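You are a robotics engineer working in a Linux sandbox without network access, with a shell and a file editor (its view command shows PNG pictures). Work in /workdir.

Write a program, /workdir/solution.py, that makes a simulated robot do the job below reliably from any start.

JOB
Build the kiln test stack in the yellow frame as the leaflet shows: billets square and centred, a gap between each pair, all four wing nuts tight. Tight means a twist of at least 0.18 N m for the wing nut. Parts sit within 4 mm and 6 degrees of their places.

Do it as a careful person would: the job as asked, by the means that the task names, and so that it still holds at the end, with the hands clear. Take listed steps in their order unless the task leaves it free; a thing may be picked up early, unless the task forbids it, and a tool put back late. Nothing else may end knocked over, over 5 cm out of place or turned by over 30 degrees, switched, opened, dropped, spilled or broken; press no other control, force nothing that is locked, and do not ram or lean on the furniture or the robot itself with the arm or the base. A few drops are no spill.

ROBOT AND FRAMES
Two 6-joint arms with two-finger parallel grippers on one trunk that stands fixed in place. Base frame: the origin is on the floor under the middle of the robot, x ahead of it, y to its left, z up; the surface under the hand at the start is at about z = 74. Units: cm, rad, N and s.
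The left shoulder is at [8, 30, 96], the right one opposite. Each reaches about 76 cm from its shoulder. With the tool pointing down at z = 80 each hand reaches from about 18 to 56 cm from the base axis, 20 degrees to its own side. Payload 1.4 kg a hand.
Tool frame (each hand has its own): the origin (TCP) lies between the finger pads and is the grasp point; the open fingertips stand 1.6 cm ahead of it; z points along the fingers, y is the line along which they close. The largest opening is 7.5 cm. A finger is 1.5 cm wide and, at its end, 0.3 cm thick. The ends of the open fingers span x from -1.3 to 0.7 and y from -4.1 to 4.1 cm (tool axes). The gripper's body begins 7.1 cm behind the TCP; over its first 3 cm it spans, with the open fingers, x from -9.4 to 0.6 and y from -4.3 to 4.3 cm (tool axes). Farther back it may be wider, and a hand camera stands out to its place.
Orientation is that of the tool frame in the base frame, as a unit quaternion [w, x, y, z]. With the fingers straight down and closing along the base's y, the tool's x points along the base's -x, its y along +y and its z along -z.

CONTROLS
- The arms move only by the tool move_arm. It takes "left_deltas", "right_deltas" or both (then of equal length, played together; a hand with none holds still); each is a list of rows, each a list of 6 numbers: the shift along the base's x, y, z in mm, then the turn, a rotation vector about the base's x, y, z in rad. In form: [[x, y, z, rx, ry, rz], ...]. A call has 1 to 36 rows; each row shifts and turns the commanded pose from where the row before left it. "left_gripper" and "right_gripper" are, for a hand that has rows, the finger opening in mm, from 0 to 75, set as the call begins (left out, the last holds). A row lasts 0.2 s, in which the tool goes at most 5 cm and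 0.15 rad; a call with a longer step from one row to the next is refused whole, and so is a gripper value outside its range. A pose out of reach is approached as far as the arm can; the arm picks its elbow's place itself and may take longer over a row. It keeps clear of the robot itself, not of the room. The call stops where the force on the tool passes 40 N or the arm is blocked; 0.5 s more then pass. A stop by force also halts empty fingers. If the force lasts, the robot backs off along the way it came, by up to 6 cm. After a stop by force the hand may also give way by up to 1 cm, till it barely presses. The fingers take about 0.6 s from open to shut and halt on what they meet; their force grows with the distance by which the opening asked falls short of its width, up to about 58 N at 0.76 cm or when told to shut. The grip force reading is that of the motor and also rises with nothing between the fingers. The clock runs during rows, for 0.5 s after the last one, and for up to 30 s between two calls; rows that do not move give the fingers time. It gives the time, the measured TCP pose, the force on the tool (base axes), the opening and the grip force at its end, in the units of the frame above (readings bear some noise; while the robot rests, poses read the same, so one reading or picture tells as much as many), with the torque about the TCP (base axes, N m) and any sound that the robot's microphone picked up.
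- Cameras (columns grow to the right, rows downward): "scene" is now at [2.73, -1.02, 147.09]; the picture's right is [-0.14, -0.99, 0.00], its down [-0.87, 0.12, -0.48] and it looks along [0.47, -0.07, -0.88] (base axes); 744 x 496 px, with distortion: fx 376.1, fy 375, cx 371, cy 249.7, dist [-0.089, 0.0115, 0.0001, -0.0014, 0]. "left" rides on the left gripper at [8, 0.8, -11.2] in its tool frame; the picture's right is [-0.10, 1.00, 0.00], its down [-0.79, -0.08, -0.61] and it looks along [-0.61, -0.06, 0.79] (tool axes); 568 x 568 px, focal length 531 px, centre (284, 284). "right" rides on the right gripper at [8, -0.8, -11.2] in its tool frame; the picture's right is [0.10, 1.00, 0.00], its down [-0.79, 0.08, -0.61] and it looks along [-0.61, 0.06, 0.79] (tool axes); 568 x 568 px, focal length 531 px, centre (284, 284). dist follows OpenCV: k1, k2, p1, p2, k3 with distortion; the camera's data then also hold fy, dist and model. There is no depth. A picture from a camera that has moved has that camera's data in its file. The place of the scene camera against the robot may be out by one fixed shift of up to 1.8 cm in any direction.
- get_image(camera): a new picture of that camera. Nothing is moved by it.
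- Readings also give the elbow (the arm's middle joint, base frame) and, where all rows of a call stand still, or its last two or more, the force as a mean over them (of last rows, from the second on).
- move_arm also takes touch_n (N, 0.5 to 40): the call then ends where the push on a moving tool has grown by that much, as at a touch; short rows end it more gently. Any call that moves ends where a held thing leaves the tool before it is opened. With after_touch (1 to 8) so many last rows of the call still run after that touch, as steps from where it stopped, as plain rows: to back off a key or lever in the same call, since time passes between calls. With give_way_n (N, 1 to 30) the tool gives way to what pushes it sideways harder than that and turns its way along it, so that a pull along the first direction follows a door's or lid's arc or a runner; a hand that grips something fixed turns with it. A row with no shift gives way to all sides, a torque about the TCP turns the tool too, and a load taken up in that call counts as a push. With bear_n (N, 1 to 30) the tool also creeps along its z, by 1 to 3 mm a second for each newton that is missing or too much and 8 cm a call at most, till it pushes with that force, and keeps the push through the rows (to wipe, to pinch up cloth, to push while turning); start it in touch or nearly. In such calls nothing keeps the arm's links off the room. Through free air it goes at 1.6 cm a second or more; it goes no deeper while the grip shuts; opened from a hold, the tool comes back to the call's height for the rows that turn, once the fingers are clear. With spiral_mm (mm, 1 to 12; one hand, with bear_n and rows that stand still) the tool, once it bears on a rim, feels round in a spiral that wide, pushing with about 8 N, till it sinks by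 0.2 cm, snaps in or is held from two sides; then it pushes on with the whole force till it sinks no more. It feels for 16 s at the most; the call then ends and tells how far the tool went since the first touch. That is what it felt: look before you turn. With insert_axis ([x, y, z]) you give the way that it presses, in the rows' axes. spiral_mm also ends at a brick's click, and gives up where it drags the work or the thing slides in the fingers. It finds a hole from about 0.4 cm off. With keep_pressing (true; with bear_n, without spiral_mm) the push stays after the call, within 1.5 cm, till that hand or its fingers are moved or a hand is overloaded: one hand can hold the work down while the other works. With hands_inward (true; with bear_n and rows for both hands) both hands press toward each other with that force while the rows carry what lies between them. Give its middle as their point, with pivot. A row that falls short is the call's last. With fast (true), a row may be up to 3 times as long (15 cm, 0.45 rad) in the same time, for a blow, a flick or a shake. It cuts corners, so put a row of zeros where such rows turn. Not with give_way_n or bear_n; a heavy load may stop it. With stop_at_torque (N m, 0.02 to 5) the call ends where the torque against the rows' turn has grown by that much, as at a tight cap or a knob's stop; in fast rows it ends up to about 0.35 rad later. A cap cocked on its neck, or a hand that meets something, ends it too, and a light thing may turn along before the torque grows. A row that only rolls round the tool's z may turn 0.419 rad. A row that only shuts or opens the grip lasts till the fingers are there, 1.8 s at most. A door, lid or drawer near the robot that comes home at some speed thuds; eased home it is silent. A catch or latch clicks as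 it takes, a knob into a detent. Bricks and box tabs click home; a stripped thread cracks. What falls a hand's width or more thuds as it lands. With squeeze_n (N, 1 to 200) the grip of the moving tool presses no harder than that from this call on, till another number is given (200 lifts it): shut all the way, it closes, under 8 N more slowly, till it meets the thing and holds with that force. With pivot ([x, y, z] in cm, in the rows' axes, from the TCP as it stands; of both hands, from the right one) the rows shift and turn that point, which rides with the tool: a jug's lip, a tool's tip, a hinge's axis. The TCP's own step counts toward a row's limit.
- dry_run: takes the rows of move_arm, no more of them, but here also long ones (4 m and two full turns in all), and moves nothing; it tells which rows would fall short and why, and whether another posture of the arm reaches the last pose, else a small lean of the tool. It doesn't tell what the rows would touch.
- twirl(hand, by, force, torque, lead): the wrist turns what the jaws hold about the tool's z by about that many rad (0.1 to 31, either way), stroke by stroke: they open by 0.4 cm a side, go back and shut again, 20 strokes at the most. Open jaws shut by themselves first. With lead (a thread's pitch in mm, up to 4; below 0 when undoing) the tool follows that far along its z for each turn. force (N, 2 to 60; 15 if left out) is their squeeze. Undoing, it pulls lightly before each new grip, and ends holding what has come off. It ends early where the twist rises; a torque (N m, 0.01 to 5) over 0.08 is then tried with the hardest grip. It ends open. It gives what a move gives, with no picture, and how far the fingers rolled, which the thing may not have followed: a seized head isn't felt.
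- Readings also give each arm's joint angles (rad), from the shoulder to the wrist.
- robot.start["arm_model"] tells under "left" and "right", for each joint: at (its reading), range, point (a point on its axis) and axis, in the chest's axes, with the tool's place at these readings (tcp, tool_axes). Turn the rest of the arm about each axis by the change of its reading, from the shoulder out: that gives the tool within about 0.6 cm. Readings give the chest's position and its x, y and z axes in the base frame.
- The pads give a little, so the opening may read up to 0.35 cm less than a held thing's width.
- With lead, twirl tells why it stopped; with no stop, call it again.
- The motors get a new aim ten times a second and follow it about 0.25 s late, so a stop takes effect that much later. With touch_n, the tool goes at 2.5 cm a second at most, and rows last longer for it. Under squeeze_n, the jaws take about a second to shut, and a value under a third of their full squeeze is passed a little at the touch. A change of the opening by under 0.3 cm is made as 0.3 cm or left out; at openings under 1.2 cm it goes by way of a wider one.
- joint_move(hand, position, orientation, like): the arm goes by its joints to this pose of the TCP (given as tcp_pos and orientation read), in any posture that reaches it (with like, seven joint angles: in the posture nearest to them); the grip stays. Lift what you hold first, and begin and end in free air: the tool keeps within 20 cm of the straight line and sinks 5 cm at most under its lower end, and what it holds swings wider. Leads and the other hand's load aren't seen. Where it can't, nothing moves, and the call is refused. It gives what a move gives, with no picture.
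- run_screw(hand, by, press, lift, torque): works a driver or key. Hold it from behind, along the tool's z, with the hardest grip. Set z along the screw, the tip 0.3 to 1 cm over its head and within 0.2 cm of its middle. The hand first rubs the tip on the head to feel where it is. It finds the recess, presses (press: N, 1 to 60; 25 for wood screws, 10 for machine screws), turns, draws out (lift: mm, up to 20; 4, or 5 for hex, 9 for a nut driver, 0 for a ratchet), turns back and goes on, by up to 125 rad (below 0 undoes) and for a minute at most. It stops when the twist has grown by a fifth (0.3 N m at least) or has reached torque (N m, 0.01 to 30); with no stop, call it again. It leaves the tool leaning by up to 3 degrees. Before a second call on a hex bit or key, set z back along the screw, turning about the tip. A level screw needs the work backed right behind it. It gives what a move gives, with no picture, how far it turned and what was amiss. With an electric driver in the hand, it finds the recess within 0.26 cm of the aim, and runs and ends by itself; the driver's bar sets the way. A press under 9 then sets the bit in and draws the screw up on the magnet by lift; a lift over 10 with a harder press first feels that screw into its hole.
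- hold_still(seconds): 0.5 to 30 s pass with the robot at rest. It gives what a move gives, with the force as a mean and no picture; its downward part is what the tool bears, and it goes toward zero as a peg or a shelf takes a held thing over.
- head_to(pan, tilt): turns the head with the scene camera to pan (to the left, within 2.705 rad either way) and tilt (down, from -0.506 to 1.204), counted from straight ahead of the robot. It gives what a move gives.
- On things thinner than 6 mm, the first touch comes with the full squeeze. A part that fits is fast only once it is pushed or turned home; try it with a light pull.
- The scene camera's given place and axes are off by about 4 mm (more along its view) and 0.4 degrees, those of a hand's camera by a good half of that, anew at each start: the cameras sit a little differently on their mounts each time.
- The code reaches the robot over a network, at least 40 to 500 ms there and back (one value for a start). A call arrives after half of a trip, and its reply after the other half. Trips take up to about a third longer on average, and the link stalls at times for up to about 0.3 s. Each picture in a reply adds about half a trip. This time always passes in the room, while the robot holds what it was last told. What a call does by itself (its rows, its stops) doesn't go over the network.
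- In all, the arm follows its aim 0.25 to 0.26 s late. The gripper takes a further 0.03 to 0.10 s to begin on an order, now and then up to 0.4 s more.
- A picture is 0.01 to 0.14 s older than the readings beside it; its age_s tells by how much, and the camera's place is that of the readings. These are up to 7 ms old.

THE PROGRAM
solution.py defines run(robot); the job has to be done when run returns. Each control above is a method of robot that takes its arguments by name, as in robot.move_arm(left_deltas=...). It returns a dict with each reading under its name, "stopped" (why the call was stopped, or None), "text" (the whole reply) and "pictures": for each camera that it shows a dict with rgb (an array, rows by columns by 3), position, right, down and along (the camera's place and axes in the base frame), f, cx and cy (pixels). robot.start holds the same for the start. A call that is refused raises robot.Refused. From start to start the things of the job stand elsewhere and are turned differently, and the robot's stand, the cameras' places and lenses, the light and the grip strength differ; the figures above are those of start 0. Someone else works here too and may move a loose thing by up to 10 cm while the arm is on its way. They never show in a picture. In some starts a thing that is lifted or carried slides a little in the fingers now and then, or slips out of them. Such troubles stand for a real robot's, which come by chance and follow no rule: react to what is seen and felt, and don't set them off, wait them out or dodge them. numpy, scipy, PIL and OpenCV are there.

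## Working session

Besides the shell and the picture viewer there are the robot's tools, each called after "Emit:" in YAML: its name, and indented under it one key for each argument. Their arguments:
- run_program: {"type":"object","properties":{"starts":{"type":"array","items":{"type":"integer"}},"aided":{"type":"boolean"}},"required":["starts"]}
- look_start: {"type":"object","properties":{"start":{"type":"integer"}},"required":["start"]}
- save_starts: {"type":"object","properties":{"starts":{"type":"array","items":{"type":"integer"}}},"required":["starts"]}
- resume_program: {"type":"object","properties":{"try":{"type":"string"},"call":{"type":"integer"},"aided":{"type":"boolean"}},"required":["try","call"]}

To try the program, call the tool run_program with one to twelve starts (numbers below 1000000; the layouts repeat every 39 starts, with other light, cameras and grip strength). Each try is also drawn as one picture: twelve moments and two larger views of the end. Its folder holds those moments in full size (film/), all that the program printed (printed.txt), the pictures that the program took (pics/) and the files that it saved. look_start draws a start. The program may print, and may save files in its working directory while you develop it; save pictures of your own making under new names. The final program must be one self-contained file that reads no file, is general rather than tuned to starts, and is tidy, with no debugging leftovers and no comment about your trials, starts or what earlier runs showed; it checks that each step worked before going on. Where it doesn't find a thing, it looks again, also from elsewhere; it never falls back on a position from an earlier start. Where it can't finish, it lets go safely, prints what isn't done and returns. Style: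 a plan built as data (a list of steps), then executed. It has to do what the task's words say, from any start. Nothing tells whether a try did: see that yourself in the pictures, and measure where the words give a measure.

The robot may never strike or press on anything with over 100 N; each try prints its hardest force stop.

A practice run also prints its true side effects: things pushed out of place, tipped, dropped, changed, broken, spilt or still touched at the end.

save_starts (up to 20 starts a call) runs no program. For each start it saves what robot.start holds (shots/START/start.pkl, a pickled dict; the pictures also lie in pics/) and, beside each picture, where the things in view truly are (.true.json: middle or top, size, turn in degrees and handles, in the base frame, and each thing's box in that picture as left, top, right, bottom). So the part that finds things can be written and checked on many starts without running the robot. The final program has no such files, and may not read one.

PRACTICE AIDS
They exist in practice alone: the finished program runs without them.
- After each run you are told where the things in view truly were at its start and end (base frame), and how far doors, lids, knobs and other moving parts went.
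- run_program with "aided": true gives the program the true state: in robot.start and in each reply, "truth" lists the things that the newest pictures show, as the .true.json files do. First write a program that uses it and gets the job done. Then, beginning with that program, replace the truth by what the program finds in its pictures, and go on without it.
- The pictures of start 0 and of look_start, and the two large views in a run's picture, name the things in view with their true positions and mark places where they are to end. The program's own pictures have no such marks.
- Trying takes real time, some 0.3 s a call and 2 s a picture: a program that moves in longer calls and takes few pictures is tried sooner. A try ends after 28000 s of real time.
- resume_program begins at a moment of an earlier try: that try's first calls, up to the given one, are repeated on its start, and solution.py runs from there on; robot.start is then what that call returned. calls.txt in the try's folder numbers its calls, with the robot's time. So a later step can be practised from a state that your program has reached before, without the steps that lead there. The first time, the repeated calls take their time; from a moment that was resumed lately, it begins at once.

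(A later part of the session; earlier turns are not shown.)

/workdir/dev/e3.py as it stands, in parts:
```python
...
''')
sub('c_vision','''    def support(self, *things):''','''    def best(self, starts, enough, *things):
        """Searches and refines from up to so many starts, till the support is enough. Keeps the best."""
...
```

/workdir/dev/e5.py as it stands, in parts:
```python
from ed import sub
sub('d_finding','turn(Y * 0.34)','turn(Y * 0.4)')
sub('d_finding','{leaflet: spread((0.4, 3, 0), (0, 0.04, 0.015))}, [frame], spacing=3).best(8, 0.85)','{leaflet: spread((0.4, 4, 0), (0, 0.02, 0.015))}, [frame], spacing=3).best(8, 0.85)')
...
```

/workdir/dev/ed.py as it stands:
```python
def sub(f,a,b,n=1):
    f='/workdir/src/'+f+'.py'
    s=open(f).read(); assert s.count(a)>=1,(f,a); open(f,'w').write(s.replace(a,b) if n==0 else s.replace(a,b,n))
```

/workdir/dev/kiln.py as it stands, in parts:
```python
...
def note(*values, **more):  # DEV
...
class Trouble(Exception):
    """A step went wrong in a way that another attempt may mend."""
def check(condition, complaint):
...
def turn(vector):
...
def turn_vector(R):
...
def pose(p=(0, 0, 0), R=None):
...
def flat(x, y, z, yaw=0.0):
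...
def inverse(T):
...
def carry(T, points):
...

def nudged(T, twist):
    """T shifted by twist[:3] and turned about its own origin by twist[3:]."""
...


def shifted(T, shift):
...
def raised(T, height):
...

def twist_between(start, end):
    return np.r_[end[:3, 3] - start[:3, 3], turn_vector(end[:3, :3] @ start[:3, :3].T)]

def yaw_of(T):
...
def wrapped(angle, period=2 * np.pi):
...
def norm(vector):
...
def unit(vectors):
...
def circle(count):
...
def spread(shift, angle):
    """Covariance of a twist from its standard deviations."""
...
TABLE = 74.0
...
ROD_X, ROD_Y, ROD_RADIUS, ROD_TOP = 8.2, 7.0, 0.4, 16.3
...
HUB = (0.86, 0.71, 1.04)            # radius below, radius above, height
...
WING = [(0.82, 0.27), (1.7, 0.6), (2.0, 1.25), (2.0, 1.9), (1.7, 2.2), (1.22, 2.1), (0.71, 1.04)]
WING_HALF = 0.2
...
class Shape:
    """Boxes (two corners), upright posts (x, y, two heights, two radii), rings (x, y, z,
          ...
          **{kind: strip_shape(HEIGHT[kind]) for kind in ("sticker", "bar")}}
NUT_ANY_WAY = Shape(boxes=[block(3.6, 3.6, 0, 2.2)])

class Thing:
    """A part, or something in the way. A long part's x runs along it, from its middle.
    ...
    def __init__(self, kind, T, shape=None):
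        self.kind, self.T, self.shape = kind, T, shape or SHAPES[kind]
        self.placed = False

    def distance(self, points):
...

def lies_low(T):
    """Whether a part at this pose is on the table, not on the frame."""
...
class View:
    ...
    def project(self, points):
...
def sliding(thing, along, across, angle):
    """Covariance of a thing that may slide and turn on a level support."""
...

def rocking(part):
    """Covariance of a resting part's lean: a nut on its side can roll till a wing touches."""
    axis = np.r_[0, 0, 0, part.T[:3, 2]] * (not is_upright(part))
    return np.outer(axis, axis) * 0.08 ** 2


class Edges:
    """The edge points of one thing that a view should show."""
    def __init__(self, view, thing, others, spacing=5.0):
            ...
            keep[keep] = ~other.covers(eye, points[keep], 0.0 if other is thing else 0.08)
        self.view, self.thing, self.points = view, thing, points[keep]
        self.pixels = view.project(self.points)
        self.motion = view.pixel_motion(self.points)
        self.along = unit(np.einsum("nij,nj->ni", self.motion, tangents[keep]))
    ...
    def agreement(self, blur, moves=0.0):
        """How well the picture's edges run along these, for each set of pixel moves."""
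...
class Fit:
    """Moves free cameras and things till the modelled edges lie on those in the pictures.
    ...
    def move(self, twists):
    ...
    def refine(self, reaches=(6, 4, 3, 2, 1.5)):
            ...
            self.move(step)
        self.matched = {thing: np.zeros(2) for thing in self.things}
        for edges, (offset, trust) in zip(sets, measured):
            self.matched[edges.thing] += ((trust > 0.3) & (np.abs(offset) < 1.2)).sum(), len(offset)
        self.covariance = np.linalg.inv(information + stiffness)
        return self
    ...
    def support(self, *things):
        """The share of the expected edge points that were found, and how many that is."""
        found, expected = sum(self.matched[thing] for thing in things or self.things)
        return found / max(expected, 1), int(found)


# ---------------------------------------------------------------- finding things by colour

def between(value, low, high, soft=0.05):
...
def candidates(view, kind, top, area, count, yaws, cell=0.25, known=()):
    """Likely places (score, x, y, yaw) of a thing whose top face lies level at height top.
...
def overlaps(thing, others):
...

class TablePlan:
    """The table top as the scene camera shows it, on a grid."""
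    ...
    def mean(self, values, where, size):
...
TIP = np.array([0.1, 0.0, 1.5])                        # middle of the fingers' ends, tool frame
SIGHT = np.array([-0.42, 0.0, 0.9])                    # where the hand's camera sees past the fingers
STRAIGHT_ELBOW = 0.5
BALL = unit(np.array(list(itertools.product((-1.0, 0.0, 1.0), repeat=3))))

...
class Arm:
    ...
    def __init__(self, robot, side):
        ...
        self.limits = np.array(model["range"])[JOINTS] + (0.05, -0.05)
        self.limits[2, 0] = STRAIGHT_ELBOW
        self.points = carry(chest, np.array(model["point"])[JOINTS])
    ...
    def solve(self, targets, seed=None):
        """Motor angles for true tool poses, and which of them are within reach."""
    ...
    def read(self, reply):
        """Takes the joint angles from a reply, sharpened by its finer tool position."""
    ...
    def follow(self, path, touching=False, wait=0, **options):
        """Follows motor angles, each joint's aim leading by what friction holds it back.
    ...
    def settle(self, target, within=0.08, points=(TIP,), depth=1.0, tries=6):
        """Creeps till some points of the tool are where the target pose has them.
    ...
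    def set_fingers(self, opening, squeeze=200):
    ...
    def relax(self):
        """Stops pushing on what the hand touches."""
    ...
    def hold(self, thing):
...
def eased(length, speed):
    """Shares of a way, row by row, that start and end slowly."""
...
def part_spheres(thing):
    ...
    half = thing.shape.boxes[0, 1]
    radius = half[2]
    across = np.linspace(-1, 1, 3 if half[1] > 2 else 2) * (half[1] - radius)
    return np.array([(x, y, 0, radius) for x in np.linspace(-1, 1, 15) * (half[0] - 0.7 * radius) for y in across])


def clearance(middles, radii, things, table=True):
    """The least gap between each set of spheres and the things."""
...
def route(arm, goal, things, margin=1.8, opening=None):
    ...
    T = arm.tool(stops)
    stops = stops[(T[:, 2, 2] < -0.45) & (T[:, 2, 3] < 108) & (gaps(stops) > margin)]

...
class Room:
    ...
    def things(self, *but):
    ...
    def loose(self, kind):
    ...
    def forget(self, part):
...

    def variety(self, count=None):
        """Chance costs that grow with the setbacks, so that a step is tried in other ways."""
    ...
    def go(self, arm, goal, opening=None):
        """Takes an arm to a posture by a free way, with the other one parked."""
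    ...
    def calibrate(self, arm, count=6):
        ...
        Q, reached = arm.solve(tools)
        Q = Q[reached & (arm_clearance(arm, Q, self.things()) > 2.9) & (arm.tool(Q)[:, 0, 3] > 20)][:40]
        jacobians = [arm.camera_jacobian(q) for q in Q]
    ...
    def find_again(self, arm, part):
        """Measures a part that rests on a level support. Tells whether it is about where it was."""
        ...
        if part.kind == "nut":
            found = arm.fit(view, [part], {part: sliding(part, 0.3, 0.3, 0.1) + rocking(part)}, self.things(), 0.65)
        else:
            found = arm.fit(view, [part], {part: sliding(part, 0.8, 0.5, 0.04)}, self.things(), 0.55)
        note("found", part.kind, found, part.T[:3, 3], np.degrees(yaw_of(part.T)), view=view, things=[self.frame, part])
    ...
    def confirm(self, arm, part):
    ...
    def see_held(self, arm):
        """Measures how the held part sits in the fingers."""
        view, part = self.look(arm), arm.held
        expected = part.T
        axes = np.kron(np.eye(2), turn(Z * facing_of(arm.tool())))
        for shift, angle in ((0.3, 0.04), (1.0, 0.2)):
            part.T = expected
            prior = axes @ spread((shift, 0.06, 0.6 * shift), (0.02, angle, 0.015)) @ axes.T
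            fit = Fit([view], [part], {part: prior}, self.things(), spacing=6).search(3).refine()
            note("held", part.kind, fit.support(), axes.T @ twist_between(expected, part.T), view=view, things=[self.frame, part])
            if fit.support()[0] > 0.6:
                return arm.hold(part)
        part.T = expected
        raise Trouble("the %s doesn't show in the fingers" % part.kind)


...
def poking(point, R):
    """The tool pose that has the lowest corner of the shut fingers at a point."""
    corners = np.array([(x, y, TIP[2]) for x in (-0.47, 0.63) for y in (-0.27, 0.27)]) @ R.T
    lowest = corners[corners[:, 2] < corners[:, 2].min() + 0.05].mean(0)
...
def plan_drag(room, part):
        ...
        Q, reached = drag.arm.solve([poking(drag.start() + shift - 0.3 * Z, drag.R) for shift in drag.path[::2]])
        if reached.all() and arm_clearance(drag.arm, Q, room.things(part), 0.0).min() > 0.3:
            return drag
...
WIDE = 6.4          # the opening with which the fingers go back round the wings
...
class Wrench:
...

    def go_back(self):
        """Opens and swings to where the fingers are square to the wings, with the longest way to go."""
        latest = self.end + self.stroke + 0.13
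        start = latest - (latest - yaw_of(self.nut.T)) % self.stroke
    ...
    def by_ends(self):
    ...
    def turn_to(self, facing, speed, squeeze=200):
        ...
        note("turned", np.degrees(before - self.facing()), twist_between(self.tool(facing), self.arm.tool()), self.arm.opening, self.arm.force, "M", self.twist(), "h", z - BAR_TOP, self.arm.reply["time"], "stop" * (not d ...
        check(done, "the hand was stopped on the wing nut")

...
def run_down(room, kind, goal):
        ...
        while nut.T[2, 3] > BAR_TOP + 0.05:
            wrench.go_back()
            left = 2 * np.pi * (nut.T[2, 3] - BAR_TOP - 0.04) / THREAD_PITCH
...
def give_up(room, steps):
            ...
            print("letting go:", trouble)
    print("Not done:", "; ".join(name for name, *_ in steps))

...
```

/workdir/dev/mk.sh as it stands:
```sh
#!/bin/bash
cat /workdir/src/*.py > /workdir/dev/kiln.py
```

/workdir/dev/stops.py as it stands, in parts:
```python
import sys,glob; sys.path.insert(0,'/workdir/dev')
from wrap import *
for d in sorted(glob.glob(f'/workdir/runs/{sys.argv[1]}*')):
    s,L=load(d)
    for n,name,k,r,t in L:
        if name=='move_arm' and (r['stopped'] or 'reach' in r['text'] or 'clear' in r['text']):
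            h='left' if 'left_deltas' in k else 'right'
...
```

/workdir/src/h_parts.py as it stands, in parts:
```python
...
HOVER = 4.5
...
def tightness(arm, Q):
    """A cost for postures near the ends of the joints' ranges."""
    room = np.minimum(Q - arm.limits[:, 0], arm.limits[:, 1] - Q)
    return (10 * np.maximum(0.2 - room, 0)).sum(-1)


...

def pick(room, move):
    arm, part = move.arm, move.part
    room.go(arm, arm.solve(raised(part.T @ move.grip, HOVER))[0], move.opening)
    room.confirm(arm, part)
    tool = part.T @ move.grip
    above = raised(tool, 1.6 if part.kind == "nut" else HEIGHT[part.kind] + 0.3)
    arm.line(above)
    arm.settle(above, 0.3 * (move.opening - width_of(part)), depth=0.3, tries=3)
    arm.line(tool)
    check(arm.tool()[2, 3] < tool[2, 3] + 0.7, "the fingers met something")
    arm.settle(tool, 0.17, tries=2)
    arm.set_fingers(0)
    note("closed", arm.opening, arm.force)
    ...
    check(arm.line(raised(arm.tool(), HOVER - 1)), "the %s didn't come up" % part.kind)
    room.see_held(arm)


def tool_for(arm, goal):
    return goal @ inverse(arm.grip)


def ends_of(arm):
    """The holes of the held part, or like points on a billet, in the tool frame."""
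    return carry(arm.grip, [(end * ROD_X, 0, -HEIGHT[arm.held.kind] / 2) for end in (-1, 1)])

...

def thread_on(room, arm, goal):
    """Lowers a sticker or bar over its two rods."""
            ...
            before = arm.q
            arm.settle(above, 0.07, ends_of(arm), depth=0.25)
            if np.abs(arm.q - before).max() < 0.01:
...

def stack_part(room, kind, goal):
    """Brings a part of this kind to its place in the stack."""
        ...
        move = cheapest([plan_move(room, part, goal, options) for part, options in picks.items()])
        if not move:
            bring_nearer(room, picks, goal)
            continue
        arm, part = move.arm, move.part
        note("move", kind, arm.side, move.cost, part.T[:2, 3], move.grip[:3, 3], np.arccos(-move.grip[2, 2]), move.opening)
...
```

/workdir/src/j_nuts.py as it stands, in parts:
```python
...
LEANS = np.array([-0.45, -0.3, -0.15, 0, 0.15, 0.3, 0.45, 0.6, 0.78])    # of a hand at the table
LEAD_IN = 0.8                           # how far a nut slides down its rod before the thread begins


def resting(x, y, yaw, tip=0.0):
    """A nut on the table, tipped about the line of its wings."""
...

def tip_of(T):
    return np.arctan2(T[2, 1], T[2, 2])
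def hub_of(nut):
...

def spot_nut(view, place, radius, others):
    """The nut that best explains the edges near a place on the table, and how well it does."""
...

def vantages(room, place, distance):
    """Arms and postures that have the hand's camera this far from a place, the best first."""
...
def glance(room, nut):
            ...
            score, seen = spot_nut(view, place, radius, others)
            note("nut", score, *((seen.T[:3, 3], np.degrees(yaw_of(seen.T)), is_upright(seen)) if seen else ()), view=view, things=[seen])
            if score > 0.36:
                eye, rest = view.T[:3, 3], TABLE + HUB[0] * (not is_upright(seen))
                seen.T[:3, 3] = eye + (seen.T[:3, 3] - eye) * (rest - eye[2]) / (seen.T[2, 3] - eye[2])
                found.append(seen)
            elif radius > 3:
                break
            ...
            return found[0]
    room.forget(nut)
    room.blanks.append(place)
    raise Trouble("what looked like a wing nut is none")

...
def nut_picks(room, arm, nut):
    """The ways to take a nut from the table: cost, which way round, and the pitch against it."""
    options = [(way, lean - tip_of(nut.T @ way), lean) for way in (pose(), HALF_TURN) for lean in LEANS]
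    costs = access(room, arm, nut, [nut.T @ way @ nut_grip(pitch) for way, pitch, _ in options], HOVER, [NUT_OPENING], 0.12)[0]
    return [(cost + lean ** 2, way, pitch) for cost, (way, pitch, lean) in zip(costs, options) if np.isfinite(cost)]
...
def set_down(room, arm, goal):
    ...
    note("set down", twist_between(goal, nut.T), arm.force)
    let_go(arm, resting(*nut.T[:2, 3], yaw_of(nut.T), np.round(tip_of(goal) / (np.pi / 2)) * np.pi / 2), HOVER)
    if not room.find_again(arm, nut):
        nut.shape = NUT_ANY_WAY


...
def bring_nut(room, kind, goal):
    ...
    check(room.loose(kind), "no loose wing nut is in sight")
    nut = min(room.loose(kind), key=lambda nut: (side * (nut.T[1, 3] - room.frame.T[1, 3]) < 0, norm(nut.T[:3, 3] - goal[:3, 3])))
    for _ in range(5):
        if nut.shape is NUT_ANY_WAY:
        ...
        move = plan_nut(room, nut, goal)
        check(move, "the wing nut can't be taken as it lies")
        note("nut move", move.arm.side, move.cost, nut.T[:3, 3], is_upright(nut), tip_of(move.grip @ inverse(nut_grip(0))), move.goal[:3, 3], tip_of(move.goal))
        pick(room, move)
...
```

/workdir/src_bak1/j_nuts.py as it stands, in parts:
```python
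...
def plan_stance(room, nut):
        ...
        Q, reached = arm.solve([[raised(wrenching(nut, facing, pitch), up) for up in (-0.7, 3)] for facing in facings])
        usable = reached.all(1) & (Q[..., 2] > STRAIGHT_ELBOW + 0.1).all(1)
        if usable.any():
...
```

```bash
cd /workdir/dev; cat > e6.py <<'E'
from ed import sub
# ---- reach
sub('e_arm','''STRAIGHT_ELBOW = 0.5
''','''STRAIGHT_ELBOW = 0.5                                   # no plan stretches the arm farther
''')
sub('e_arm','self.limits[2, 0] = STRAIGHT_ELBOW','self.limits[2, 0] = STRAIGHT_ELBOW - 0.2')
sub('h_parts','''    room = np.minimum(Q - arm.limits[:, 0], arm.limits[:, 1] - Q)
''','''    room = np.minimum(Q - arm.limits[:, 0], arm.limits[:, 1] - Q)
    room[..., 2] = np.minimum(room[..., 2], Q[..., 2] - STRAIGHT_ELBOW)
''')
sub('k_turning','usable = reached.all(1)','usable = reached.all(1) & (Q[..., 2] > STRAIGHT_ELBOW).all(1)')
sub('i_nearer','if reached.all() and arm_clearance','if reached.all() and Q[:, 2].min() > STRAIGHT_ELBOW and arm_clearance')
sub('g_scene','Q = Q[reached & (arm_clearance','Q = Q[reached & (Q[:, 2] > STRAIGHT_ELBOW) & (arm_clearance')
sub('f_room','''    stops = stops[(T[:, 2, 2] < -0.45)''','''    stops = stops[(stops[:, 2] > STRAIGHT_ELBOW) & (T[:, 2, 2] < -0.45)''')
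# ---- ends
sub('c_vision','''        self.view, self.thing, self.points = view, thing, points[keep]
''','''        self.view, self.thing, self.points = view, thing, points[keep]
        self.crosswise = np.abs(tangents[keep] @ thing.T[:3, 0]) < 0.7
''')
sub('c_vision','''        self.matched = {thing: np.zeros(2) for thing in self.things}
        for edges, (offset, trust) in zip(sets, measured):
            self.matched[edges.thing] += ((trust > 0.3) & (np.abs(offset) < 1.2)).sum(), len(offset)
''','''        self.matched = {thing: np.zeros(4) for thing in self.things}
        for edges, (offset, trust) in zip(sets, measured):
            found = (trust > 0.3) & (np.abs(offset) < 1.2)
            self.matched[edges.thing] += found.sum(), len(found), found[edges.crosswise].sum(), edges.crosswise.sum()
''')
sub('c_vision','''        """The share of the expected edge points that were found, and how many that is."""
        found, expected = sum(self.matched[thing] for thing in things or self.things)
        return found / max(expected, 1), int(found)
''','''        """The share of the expected edge points that were found, and how many that is.

        The long edges of a part that has slid along itself still fit, so its ends must show too."""
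        found, expected, found_across, expected_across = sum(self.matched[thing] for thing in things or self.things)
        note("ends", found / max(expected, 1), found_across / max(expected_across, 1), expected_across)
        return min(found / max(expected, 1), 0.25 + (found_across + 3) / (expected_across + 3)), int(found)
''')
sub('c_vision','''        note("ends", found / max(expected, 1), found_across / max(expected_across, 1), expected_across)
''','')
sub('g_scene','''sliding(part, 0.8, 0.5, 0.04)}, self.things(), 0.55)''','''sliding(part, 0.8, 0.5, 0.04) + sagging}, self.things(), 0.65)''')
sub('g_scene','''        else:
            found = arm.fit(view, [part]''','''        else:
            sagging = spread((0, 0, 0.3), 0.01) * (is_strip(part) and not lies_low(part.T))
            found = arm.fit(view, [part]''')
sub('g_scene','''        for shift, angle in ((0.3, 0.04), (1.0, 0.2)):
            part.T = expected
            prior = axes @ spread((shift, 0.06, 0.6 * shift), (0.02, angle, 0.015)) @ axes.T
            fit = Fit([view], [part], {part: prior}, self.things(), spacing=6).search(3).refine()
''','''        skew = spinning(part, 0.12) * (part.kind == "nut")
        for along, up, angle, starts in ((0.3, 0.18, 0.04, 1), (1.0, 0.6, 0.2, 6), (3.0, 0.3, 0.1, 6)):
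            part.T = expected
            prior = axes @ spread((along, 0.06, up), (0.02, angle, 0.015)) @ axes.T + skew
            fit = Fit([view], [part], {part: prior}, self.things(), spacing=6).best(starts, 0.8)
''')
sub('g_scene','''            if fit.support()[0] > 0.6:
                return arm.hold(part)
        part.T = expected
        raise Trouble("the %s doesn't show in the fingers" % part.kind)
''','''            results.append((fit.support()[0] - 0.03 * len(results), part.T))
            if results[-1][0] > 0.75:
                break
        support, seen = max(results, key=lambda result: result[0])
        part.T = seen if support > 0.58 else expected
        check(support > 0.58, "the %s doesn't show in the fingers" % part.kind)
        arm.hold(part)
''')
sub('g_scene','''        expected = part.T
        axes''','''        expected, results = part.T, []
        axes''')
sub('c_vision','''def rocking(part):
    """Covariance of a resting part's lean: a nut on its side can roll till a wing touches."""
    axis = np.r_[0, 0, 0, part.T[:3, 2]] * (not is_upright(part))
    return np.outer(axis, axis) * 0.08 ** 2
''','''def spinning(thing, angle, axis=2):
    """Covariance of a thing that may turn about one of its own axes."""
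    twist = np.r_[0, 0, 0, angle * thing.T[:3, axis]]
    return np.outer(twist, twist)


def rocking(nut):
    """Covariance of a resting nut's lean: on its side it can roll and nod."""
    return (spinning(nut, 0.1) + spinning(nut, 0.04, 0)) * (not is_upright(nut))
''')
# ---- threading
s=open('/workdir/src/h_parts.py').read()
a=s.index('def thread_on('); b=s.index('def stack_part(')
s=s[:a]+'''class HoleSearch:
    """Weighs, tap by tap, how far a strip's holes may truly be from where the camera puts them."""

    HOLES = np.array([(-ROD_X, 0, 0), (ROD_X, 0, 0)])

    def __init__(self, entry, random):
        self.entry = entry
        self.errors = random.normal(0, 0.11, (800, 1, 2)) + random.normal(0, 0.05, (800, 1, 1)) * ((0, -1), (0, 1))
        self.weights = np.ones(len(self.errors))

    def chances(self, offsets):
        return 0.9 * np.exp(-(np.linalg.norm(offsets + self.errors, axis=-1) / 0.15) ** 4)

    def aim(self):
        """The pose over the rods at which both holes are likeliest to go in."""
        options = np.vstack([np.zeros((1, 2, 2)), -self.errors[:200 * (self.weights != 1).any()]])
        best = max(options, key=lambda offsets: self.weights @ self.chances(offsets).prod(1))
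        return self.entry @ flat(*best.mean(0), 0, (best[1, 1] - best[0, 1]) / (2 * ROD_X))

    def tapped(self, T, entered):
        chances = self.chances((carry(inverse(self.entry) @ T, self.HOLES) - self.HOLES)[:, :2])
        self.weights *= np.where(entered, chances + 0.05, 1 - chances).prod(1)


def hover_over(room, arm, goal, points, looks):
    """Brings the held part to where a dip of the shoulder alone takes it down to the goal."""
    for look in range(max(1, looks)):
        if looks:
            room.see_held(arm)
        before = arm.q
        above = arm.tool(dipped(arm, arm.solve(tool_for(arm, goal), arm.q)[0], -0.5))
        arm.settle(above, 0.07, points(arm), depth=0.25, tries=6 if looks else 4)
        if np.abs(arm.q - before).max() < 0.01:
            break


def dip(arm, depth):
    arm.follow([dipped(arm, arm.q, depth * share) for share in eased(abs(depth), 0.3)], touching=depth > 0)


def find_rods(room, arm, entry):
    """Taps the held strip on the rods' tops till both have entered its holes."""
    part, search = arm.held, HoleSearch(entry, room.random)
    for tap in range(18):
        hover_over(room, arm, search.aim(), ends_of, 0 if tap % 4 else 3)
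        dip(arm, part.T[2, 3] - entry[2, 3] + 0.85)
        note("dipped", twist_between(entry, part.T), arm.force)
        if part.T[2, 3] < entry[2, 3] - 0.2:
            room.see_held(arm)
        heights = carry(arm.tool(), ends_of(arm))[:, 2] - TABLE - ROD_TOP
        note("heights", heights, twist_between(entry, part.T))
        if heights.max() < -0.28:
            return
        search.tapped(part.T, heights < -0.45)
        dip(arm, heights.min() - 0.6)
    raise Trouble("the %s's holes don't find the rods" % part.kind)


def thread_on(room, arm, goal):
    """Lowers a sticker or bar over its two rods."""
    part = arm.held
    rise = entry_height(part, goal)
    Q, reached = arm.solve(raised(tool_for(arm, goal), rise))
    check(reached, "the rods are out of reach with this grip")
    room.go(arm, Q)
    find_rods(room, arm, raised(goal, rise - 1.2))
    for _ in range(3):
        arm.line(raised(tool_for(arm, goal), 0.1), 1.5)
        note("down", twist_between(goal, part.T), arm.force)
        if part.T[2, 3] < goal[2, 3] + 1.5:
            return let_go(arm, goal, min(rise, 6))
        arm.relax()
        room.see_held(arm)
    raise Trouble("the %s sticks on the rods" % part.kind)


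def sits_at(part, goal):
    offset, angle = part.T[:3, 3] - goal[:3, 3], abs(wrapped(yaw_of(part.T) - yaw_of(goal), np.pi))
    note("placed", part.kind, offset, np.degrees(angle))
    return norm(offset[:2]) < (0.4 if is_strip(part) else 0.27) and abs(offset[2]) < 0.45 and angle < 0.04


'''+s[b:]
open('/workdir/src/h_parts.py','w').write(s)
sub('h_parts','''def tool_for(arm, goal):
    return goal @ inverse(arm.grip)
''','''def tool_for(arm, goal):
    """The tool pose that has the held part at a goal. A nut's skew in the fingers is of no account."""
    return goal @ inverse(spun(arm.grip, Y) if arm.held.kind == "nut" else arm.grip)
''')
sub('a_geometry','''def twist_between(''','''def spun(T, line):
    """T turned about its own z till its x lies as nearly as may be along a line."""
    x, y, _ = T[:3, :3].T @ line
    return T @ flat(0, 0, 0, wrapped(np.arctan2(y, x), np.pi))


def twist_between(''')
sub('h_parts','''    room.go(arm, arm.solve(raised(part.T @ move.grip, HOVER))[0], move.opening)
    room.confirm(arm, part)
    tool = part.T @ move.grip
''','''    room.go(arm, arm.solve(raised(datum(part) @ move.grip, HOVER))[0], move.opening)
    room.confirm(arm, part)
    tool = datum(part) @ move.grip
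''')
sub('h_parts','''    arm.line(tool)
    check(arm.tool()[2, 3] < tool[2, 3] + 0.7, "the fingers met something")
    arm.settle(tool, 0.17, tries=2)
''','''    if part.kind == "nut" and not is_upright(part):
        reach_down(arm, tool, lowest_of(part.T, NUT_CORNERS))
    else:
        arm.line(tool)
        check(arm.tool()[2, 3] < tool[2, 3] + 0.7, "the fingers met something")
        arm.settle(tool, 0.17, tries=2)
''')
sub('h_parts','''def pick(room, move):''','''def datum(part):
    """The pose from which grips are reckoned: the fingers close level on a nut that has rolled."""
    return spun(part.T, np.cross(Z, part.T[:3, 2])) if part.kind == "nut" and not is_upright(part) else part.T


def reach_down(arm, tool, level):
    """Lowers the fingers till they just touch a surface, to get at a wing that lies on it."""
    tool = raised(tool, level - lowest_of(tool, FINGER_ENDS))
    arm.line(raised(tool, 0.7))
    arm.settle(arm.tool(dipped(arm, arm.solve(tool, arm.q)[0], -0.7)), 0.15, depth=0.2, tries=2)
    dip(arm, lowest_of(arm.tool(), FINGER_ENDS) - level + 0.1)
    note("reached", twist_between(tool, arm.tool()), arm.force)
    check(lowest_of(arm.tool(), FINGER_ENDS) < level + 0.6, "the fingers met something")


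def pick(room, move):''')
sub('a_geometry','''def nudged(T, twist):''','''def lowest_of(T, points):
    return carry(T, points)[:, 2].min()


def nudged(T, twist):''')
sub('b_shapes','''NUT_ANY_WAY = ''','''NUT_CORNERS = np.vstack([HUB[0] * circle(24), HUB[2] * Z + HUB[1] * circle(24),
                         [(side * r, y, z) for r, z in WING for side in (-1, 1) for y in (-WING_HALF, WING_HALF)]])
FINGER_ENDS = np.array([(x, y, 1.5) for x in (-0.47, 0.63) for y in (-0.27, 0.27)])     # shut, in the tool frame
NUT_ANY_WAY = ''')
sub('i_nearer','''np.array([(x, y, TIP[2]) for x in (-0.47, 0.63) for y in (-0.27, 0.27)]) @ R.T''','FINGER_ENDS @ R.T')
# ---- nuts
s=open('/workdir/src/j_nuts.py').read()
a=s.index('def resting('); b=s.index('def tip_of(')
s=s[:a]+'''def resting(x, y, yaw, tip=0.0, roll=0.0, level=TABLE):
    """A nut on a level surface, tipped about the line of its wings and rolled about its bore."""
    T = flat(x, y, level, yaw) @ pose(R=turn(X * tip) @ turn(Z * roll))
    return raised(T, level - lowest_of(T, NUT_CORNERS))


'''+s[b:]
a=s.index('def spot_nut('); b=s.index('def vantages(')
s=s[:a]+'''def spot_nut(view, place, radius, others, level=TABLE):
    """The nut that best explains the edges near a place on a level surface, and how well it does."""
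    line = np.arange(-radius, radius + 0.01, 0.17)
    shifts = np.stack(np.meshgrid(line, line), -1).reshape(-1, 2)
    shifts = shifts[np.linalg.norm(shifts, axis=1) < radius]
    shifts = np.c_[shifts, np.zeros(len(shifts))]
    middle = np.r_[place[:2], level + 1.0]
    shifts = shifts[clearance((middle + shifts)[:, None], np.zeros(1), others, False) > 0.5]
    moves = (view.project(middle + shifts) - view.project(middle))[:, None]
    guesses = []
    for tip, roll in RESTS if len(shifts) else ():
        found = []
        for yaw in np.arange(0, 2 * np.pi if tip else np.pi, np.pi / 16):
            nut = Thing("nut", resting(*place[:2], yaw, tip, roll, level))
            nut.T[:2, 3] -= nut.T[:2, 2]
            edges = Edges(view, nut, [], 6)
            if len(edges.points) > 15:
                scores = edges.agreement(2, moves).mean(1)
                nut.T = shifted(nut.T, shifts[scores.argmax()])
                found.append((scores.max(), nut))
        guesses += sorted(found, key=lambda guess: -guess[0])[:3]
    best = 0.0, None
    for _, nut in guesses:
        fit = Fit([view], [nut], {nut: spread((0.25, 0.25, 0.2), (0, 0, 0.15)) + rocking(nut)}, others, spacing=3).search(2).refine()
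        edges = Edges(view, nut, others, 3)
        score = edges.agreement(1).sum() / max(len(edges.points), 110)
        ray = nut.T[:3, 3] - view.T[:3, 3]
        nut.T = shifted(nut.T, ray * (level - lowest_of(nut.T, NUT_CORNERS)) / ray[2])
        if score > best[0] and not overlaps(nut, others):
            best = score, nut
            nut.support = fit.support()  # DEV
    return best


'''+s[b:]
open('/workdir/src/j_nuts.py','w').write(s)
sub('j_nuts','''LEAD_IN = 0.8 ''','''RESTS = ((0, 0), (np.pi / 2, 0), (np.pi / 2, 0.3), (np.pi / 2, -0.3), (2.0, 0))    # tip and roll of a nut at rest
NUT_SCORE = 0.38                        # how well a nut's outline has to fit
LEAD_IN = 0.8 ''')
sub('j_nuts','''            note("nut", score, *((seen.T[:3, 3], np.degrees(yaw_of(seen.T)), is_upright(seen)) if seen else ()), view=view, things=[seen])
            if score > 0.36:
                eye, rest = view.T[:3, 3], TABLE + HUB[0] * (not is_upright(seen))
                seen.T[:3, 3] = eye + (seen.T[:3, 3] - eye) * (rest - eye[2]) / (seen.T[2, 3] - eye[2])
                found.append(seen)
''','''            note("nut", score, *((seen.support, seen.T[:3, 3], np.degrees(yaw_of(seen.T)), np.degrees(tip_of(datum(seen))), np.degrees(np.arcsin(seen.T[2, 0]))) if seen else ()), view=view, things=[seen])
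            if score > NUT_SCORE:
                found.append(seen)
''')
sub('j_nuts','''    options = [(way, lean - tip_of(nut.T @ way), lean) for way in (pose(), HALF_TURN) for lean in LEANS]
    costs = access(room, arm, nut, [nut.T @ way @ nut_grip(pitch)''','''    options = [(way, lean - tip_of(datum(nut) @ way), lean) for way in (pose(), HALF_TURN) for lean in LEANS]
    costs = access(room, arm, nut, [datum(nut) @ way @ nut_grip(pitch)''')
sub('j_nuts','''    let_go(arm, resting(*nut.T[:2, 3], yaw_of(nut.T), np.round(tip_of(goal) / (np.pi / 2)) * np.pi / 2), HOVER)
    if not room.find_again(arm, nut):
        nut.shape = NUT_ANY_WAY
''','''    let_go(arm, flat(*hub_of(nut)[:2], TABLE), HOVER)
    view = room.look(arm)
    score, seen = spot_nut(view, nut.T[:3, 3], 2.0, room.things(nut))
    note("nut", score, *((seen.support, seen.T[:3, 3], np.degrees(yaw_of(seen.T)), np.degrees(tip_of(datum(seen))), np.degrees(np.arcsin(seen.T[2, 0]))) if seen else ()), view=view, things=[seen])
    if score > NUT_SCORE:
        nut.T = seen.T
    else:
        nut.shape = NUT_ANY_WAY
''')
sub('j_nuts','''        room.see_held(arm)
        for _ in range(3):
            before = arm.q
            arm.settle(arm.tool(dipped(arm, arm.solve(tool_for(arm, goal), arm.q)[0], -0.45)), 0.07, [arm.grip[:3, 3]], depth=0.3)
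            if np.abs(arm.q - before).max() < 0.01:
                break
            room.see_held(arm)
        depth = nut.T[2, 3] - goal[2, 3] + LEAD_IN + 0.4
        arm.follow([dipped(arm, arm.q, depth * share) for share in eased(depth, 0.3)], touching=True)
''','''        hover_over(room, arm, goal, 3)
        dip(arm, nut.T[2, 3] - goal[2, 3] + LEAD_IN + 0.4)
''')
sub('h_parts','def hover_over(room, arm, goal, points, looks):','def hover_over(room, arm, goal, looks):')
sub('h_parts','points(arm), depth=0.25','ends_of(arm), depth=0.25')
sub('h_parts','search.aim(), ends_of, 0 if','search.aim(), 0 if')
sub('h_parts','''    """The holes of the held part, or like points on a billet, in the tool frame."""
''','''    """Where the rods enter the held part, or like points on a billet, in the tool frame."""
    if arm.held.kind == "nut":
        return arm.grip[None, :3, 3]
''')
sub('h_parts','    for look in range(max(1, looks)):','    for _ in range(max(1, looks)):')
sub('j_nuts','''    nut = min(room.loose(kind), key=lambda nut: (side * (nut.T[1, 3] - room.frame.T[1, 3]) < 0, norm(nut.T[:3, 3] - goal[:3, 3])))
    for _ in range(5):''','''    nut = min(room.loose(kind), key=lambda nut: (side * (nut.T[1, 3] - room.frame.T[1, 3]) < 0) + 0.01 * norm(nut.T[:3, 3] - goal[:3, 3]) + room.variety())
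    for _ in range(6):''')
sub('j_nuts','''        check(move, "the wing nut can't be taken as it lies")
''','''        if not move:
            room.dismiss(nut)
            raise Trouble("the wing nut can't be taken as it lies")
''')
sub('j_nuts','''    room.forget(nut)
    room.blanks.append(place)
''','''    room.dismiss(nut)
''')
sub('g_scene','''    def variety(self, count=None):''','''    def dismiss(self, nut):
        self.forget(nut)
        self.blanks.append(nut.T[:3, 3])

    def variety(self, count=None):''')
# ---- wrench
sub('k_turning','''    def go_back(self):
        """Opens and swings to where the fingers are square to the wings, with the longest way to go."""
''','''    def go_back(self, room):
        """Opens and swings to where the fingers are square to the wings, with the longest way to go.

        A grip on the hub leaves the wings some play, so a grip on their ends needs a look first."""
        if self.stroke < np.pi and not self.by_ends():
            self.arm.set_fingers(WIDE)
            see_on_rod(room, self.arm, self.nut)
''')
sub('k_turning','wrench.go_back()','wrench.go_back(room)',0)
sub('k_turning','''        check(done, "the hand was stopped on the wing nut")''','''        check(done or "left the tool" in self.arm.reply["text"], "the hand was stopped on the wing nut")''')
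sub('z_plan','''    print("Not done:", "; ".join(name for name, *_ in steps))''','''    print("Not done: %s, and the %d steps after it." % (steps[0][0], len(steps) - 1))''')
E
python3 e6.py; bash mk.sh; python3 undef.py 2>&1 | grep -v "unused local" | head; python3 stops.py 031_start57 | tail -4 | cut -c1-250
```

```text
unused {'billet_shape', 'run', 'strip_shape'}
_start57 477 2 stopped in row 2 (left hand): it sank and bears again, or is held from two sides; the commanded pose is now the measured one [46.29, 6.89, 91.83] 3.88
_start57 653 2 stopped in row 2 (right hand): it sank and bears again, or is held from two sides; the commanded pose is now the measured one [46.04, -7.18, 91.9] 3.88
_start57 711 14 stopped in row 5 (right hand): the held thing left the tool; the commanded pose is now the measured one [46.02, -7.16, 90.82] 1.47
_start57 749 29 stopped in row 23 (right hand): the held thing left the tool; the commanded pose is now the measured one [33.08, -13.2, 92.89] 0.0
```

```bash
cd /workdir/dev; grep -n "HEIGHT\[" ../src/*.py | cut -c1-190; cat > e7.py <<'E'
from ed import sub
sub('b_shapes','''NUT_CORNERS = ''','''ON_EDGE = {kind: Shape(boxes=[shape.boxes[0][:, [0, 2, 1]]]) for kind, shape in SHAPES.items() if kind not in ("frame", "nut")}
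NUT_CORNERS = ''')
sub('b_shapes','''def lies_low(T):''','''def height_of(part):
    return HEIGHT["nut"] if part.kind == "nut" else 2 * part.shape.boxes[0, 1, 2]


def is_on_edge(part):
    return part.shape is ON_EDGE.get(part.kind)


def lies_low(T):''')
sub('b_shapes','''        self.placed = False
''','''        self.placed = self.fallen = False
''')
sub('f_room','''    radius = half[2]
    across = np.linspace(-1, 1, 3 if half[1] > 2 else 2) * (half[1] - radius)
    return np.array([(x, y, 0, radius) for x in np.linspace(-1, 1, 15) * (half[0] - 0.7 * radius) for y in across])
''','''    radius = half.min()
    across = np.linspace(-1, 1, 3 if half[1:].max() > 2 else 2)[:, None] * (half[1:] - radius)
    return np.array([(x, y, z, radius) for x in np.linspace(-1, 1, 15) * (half[0] - 0.7 * radius) for y, z in across])
''')
sub('d_finding','''class TablePlan:''','''def tumbling(part, eye, size):
    """Covariance of a part that may lie anyhow, its distance from the eye being least sure."""
    ray = np.r_[unit(part.T[:3, 3] - eye), 0, 0, 0]
    return size ** 2 * (sliding(part, 1.0, 0.5, 0.06) + np.outer(ray, ray) * 2.5 ** 2 + spinning(part, 0.17, 0) + spinning(part, 0.13, 1))


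def fallen_guesses(view, kind, known, area):
    """Like flat_guesses, for a part that may lie on its edge, aslant or on other things."""
    guesses, eye = [], view.T[:3, 3]
    for top in TABLE + HEIGHT[kind] + np.array([1, 5, 10]):
        for (score, x, y, yaw), shape in itertools.product(candidates(view, kind, top, area, 6, YAWS, 1 / 3), (SHAPES[kind], ON_EDGE[kind])):
            part = Thing(kind, flat(x, y, top - shape.boxes[0, 1, 2], yaw), shape)
            if score > 0.25 and not any(other.kind == kind and norm(np.subtract(*view.project(np.array([other.T[:3, 3], part.T[:3, 3]])))) < 6 for other in known):
                support, points = Fit([view], [part], {part: tumbling(part, eye, 1)}, known, spacing=3).best(5, 0.92).support()
                note("fallen", kind, is_on_edge(part), score, support, points, part.T[:3, 3], np.degrees(turn_vector(flat(0, 0, 0, -yaw_of(part.T))[:3, :3] @ part.T[:3, :3])))
                part.fallen = True
                guesses += [(0.3 * score + support, support, part)] * (points > 60)
    return guesses


class TablePlan:''')
E
python3 e7.py
```

```text
../src/b_shapes.py:129:          **{kind: billet_shape(HEIGHT[kind]) for kind in ("red", "green", "blue")},
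../src/b_shapes.py:130:          **{kind: strip_shape(HEIGHT[kind]) for kind in ("sticker", "bar")}}
../src/d_finding.py:100:    for score, x, y, yaw in candidates(view, kind, TABLE + HEIGHT[kind], area, count, YAWS, 1 / 3, known):
../src/d_finding.py:102:            part = Thing(kind, flat(x, y, TABLE + HEIGHT[kind] / 2, yaw))
../src/h_parts.py:12:        low = -HEIGHT[part.kind] / 2 + lift + (0 if is_strip(part) else 0.1 * HEIGHT[part.kind])
../src/h_parts.py:15:        x, _, z = carry(inverse(grips[-1]), (-ROD_X - 0.2 if is_strip(part) else -9.6, 0, HEIGHT[part.kind] / 2))
../src/h_parts.py:61:    return TABLE + ROD_TOP + HEIGHT[part.kind] / 2 - goal[2, 3] + 1.2
../src/h_parts.py:121:    above = raised(tool, 1.6 if part.kind == "nut" else HEIGHT[part.kind] + 0.3)
../src/h_parts.py:151:    return carry(arm.grip, [(end * ROD_X, 0, -HEIGHT[arm.held.kind] / 2) for end in (-1, 1)])
../src/i_nearer.py:23:        (28, y - 32, TABLE + HEIGHT[part.kind] / 2, -1.3), (56, y + 32, TABLE + HEIGHT[part.kind] / 2, 1.3), (1500, 4))])
../src/i_nearer.py:77:        return carry(self.part.T, (self.hole, 0, HEIGHT[self.part.kind] / 2))
../src/i_nearer.py:86:        start = carry(part.T, (hole, 0, HEIGHT[part.kind] / 2))
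../src/z_plan.py:64:        z = level + HEIGHT[kind] / 2
../src/z_plan.py:65:        level += HEIGHT[kind]
```

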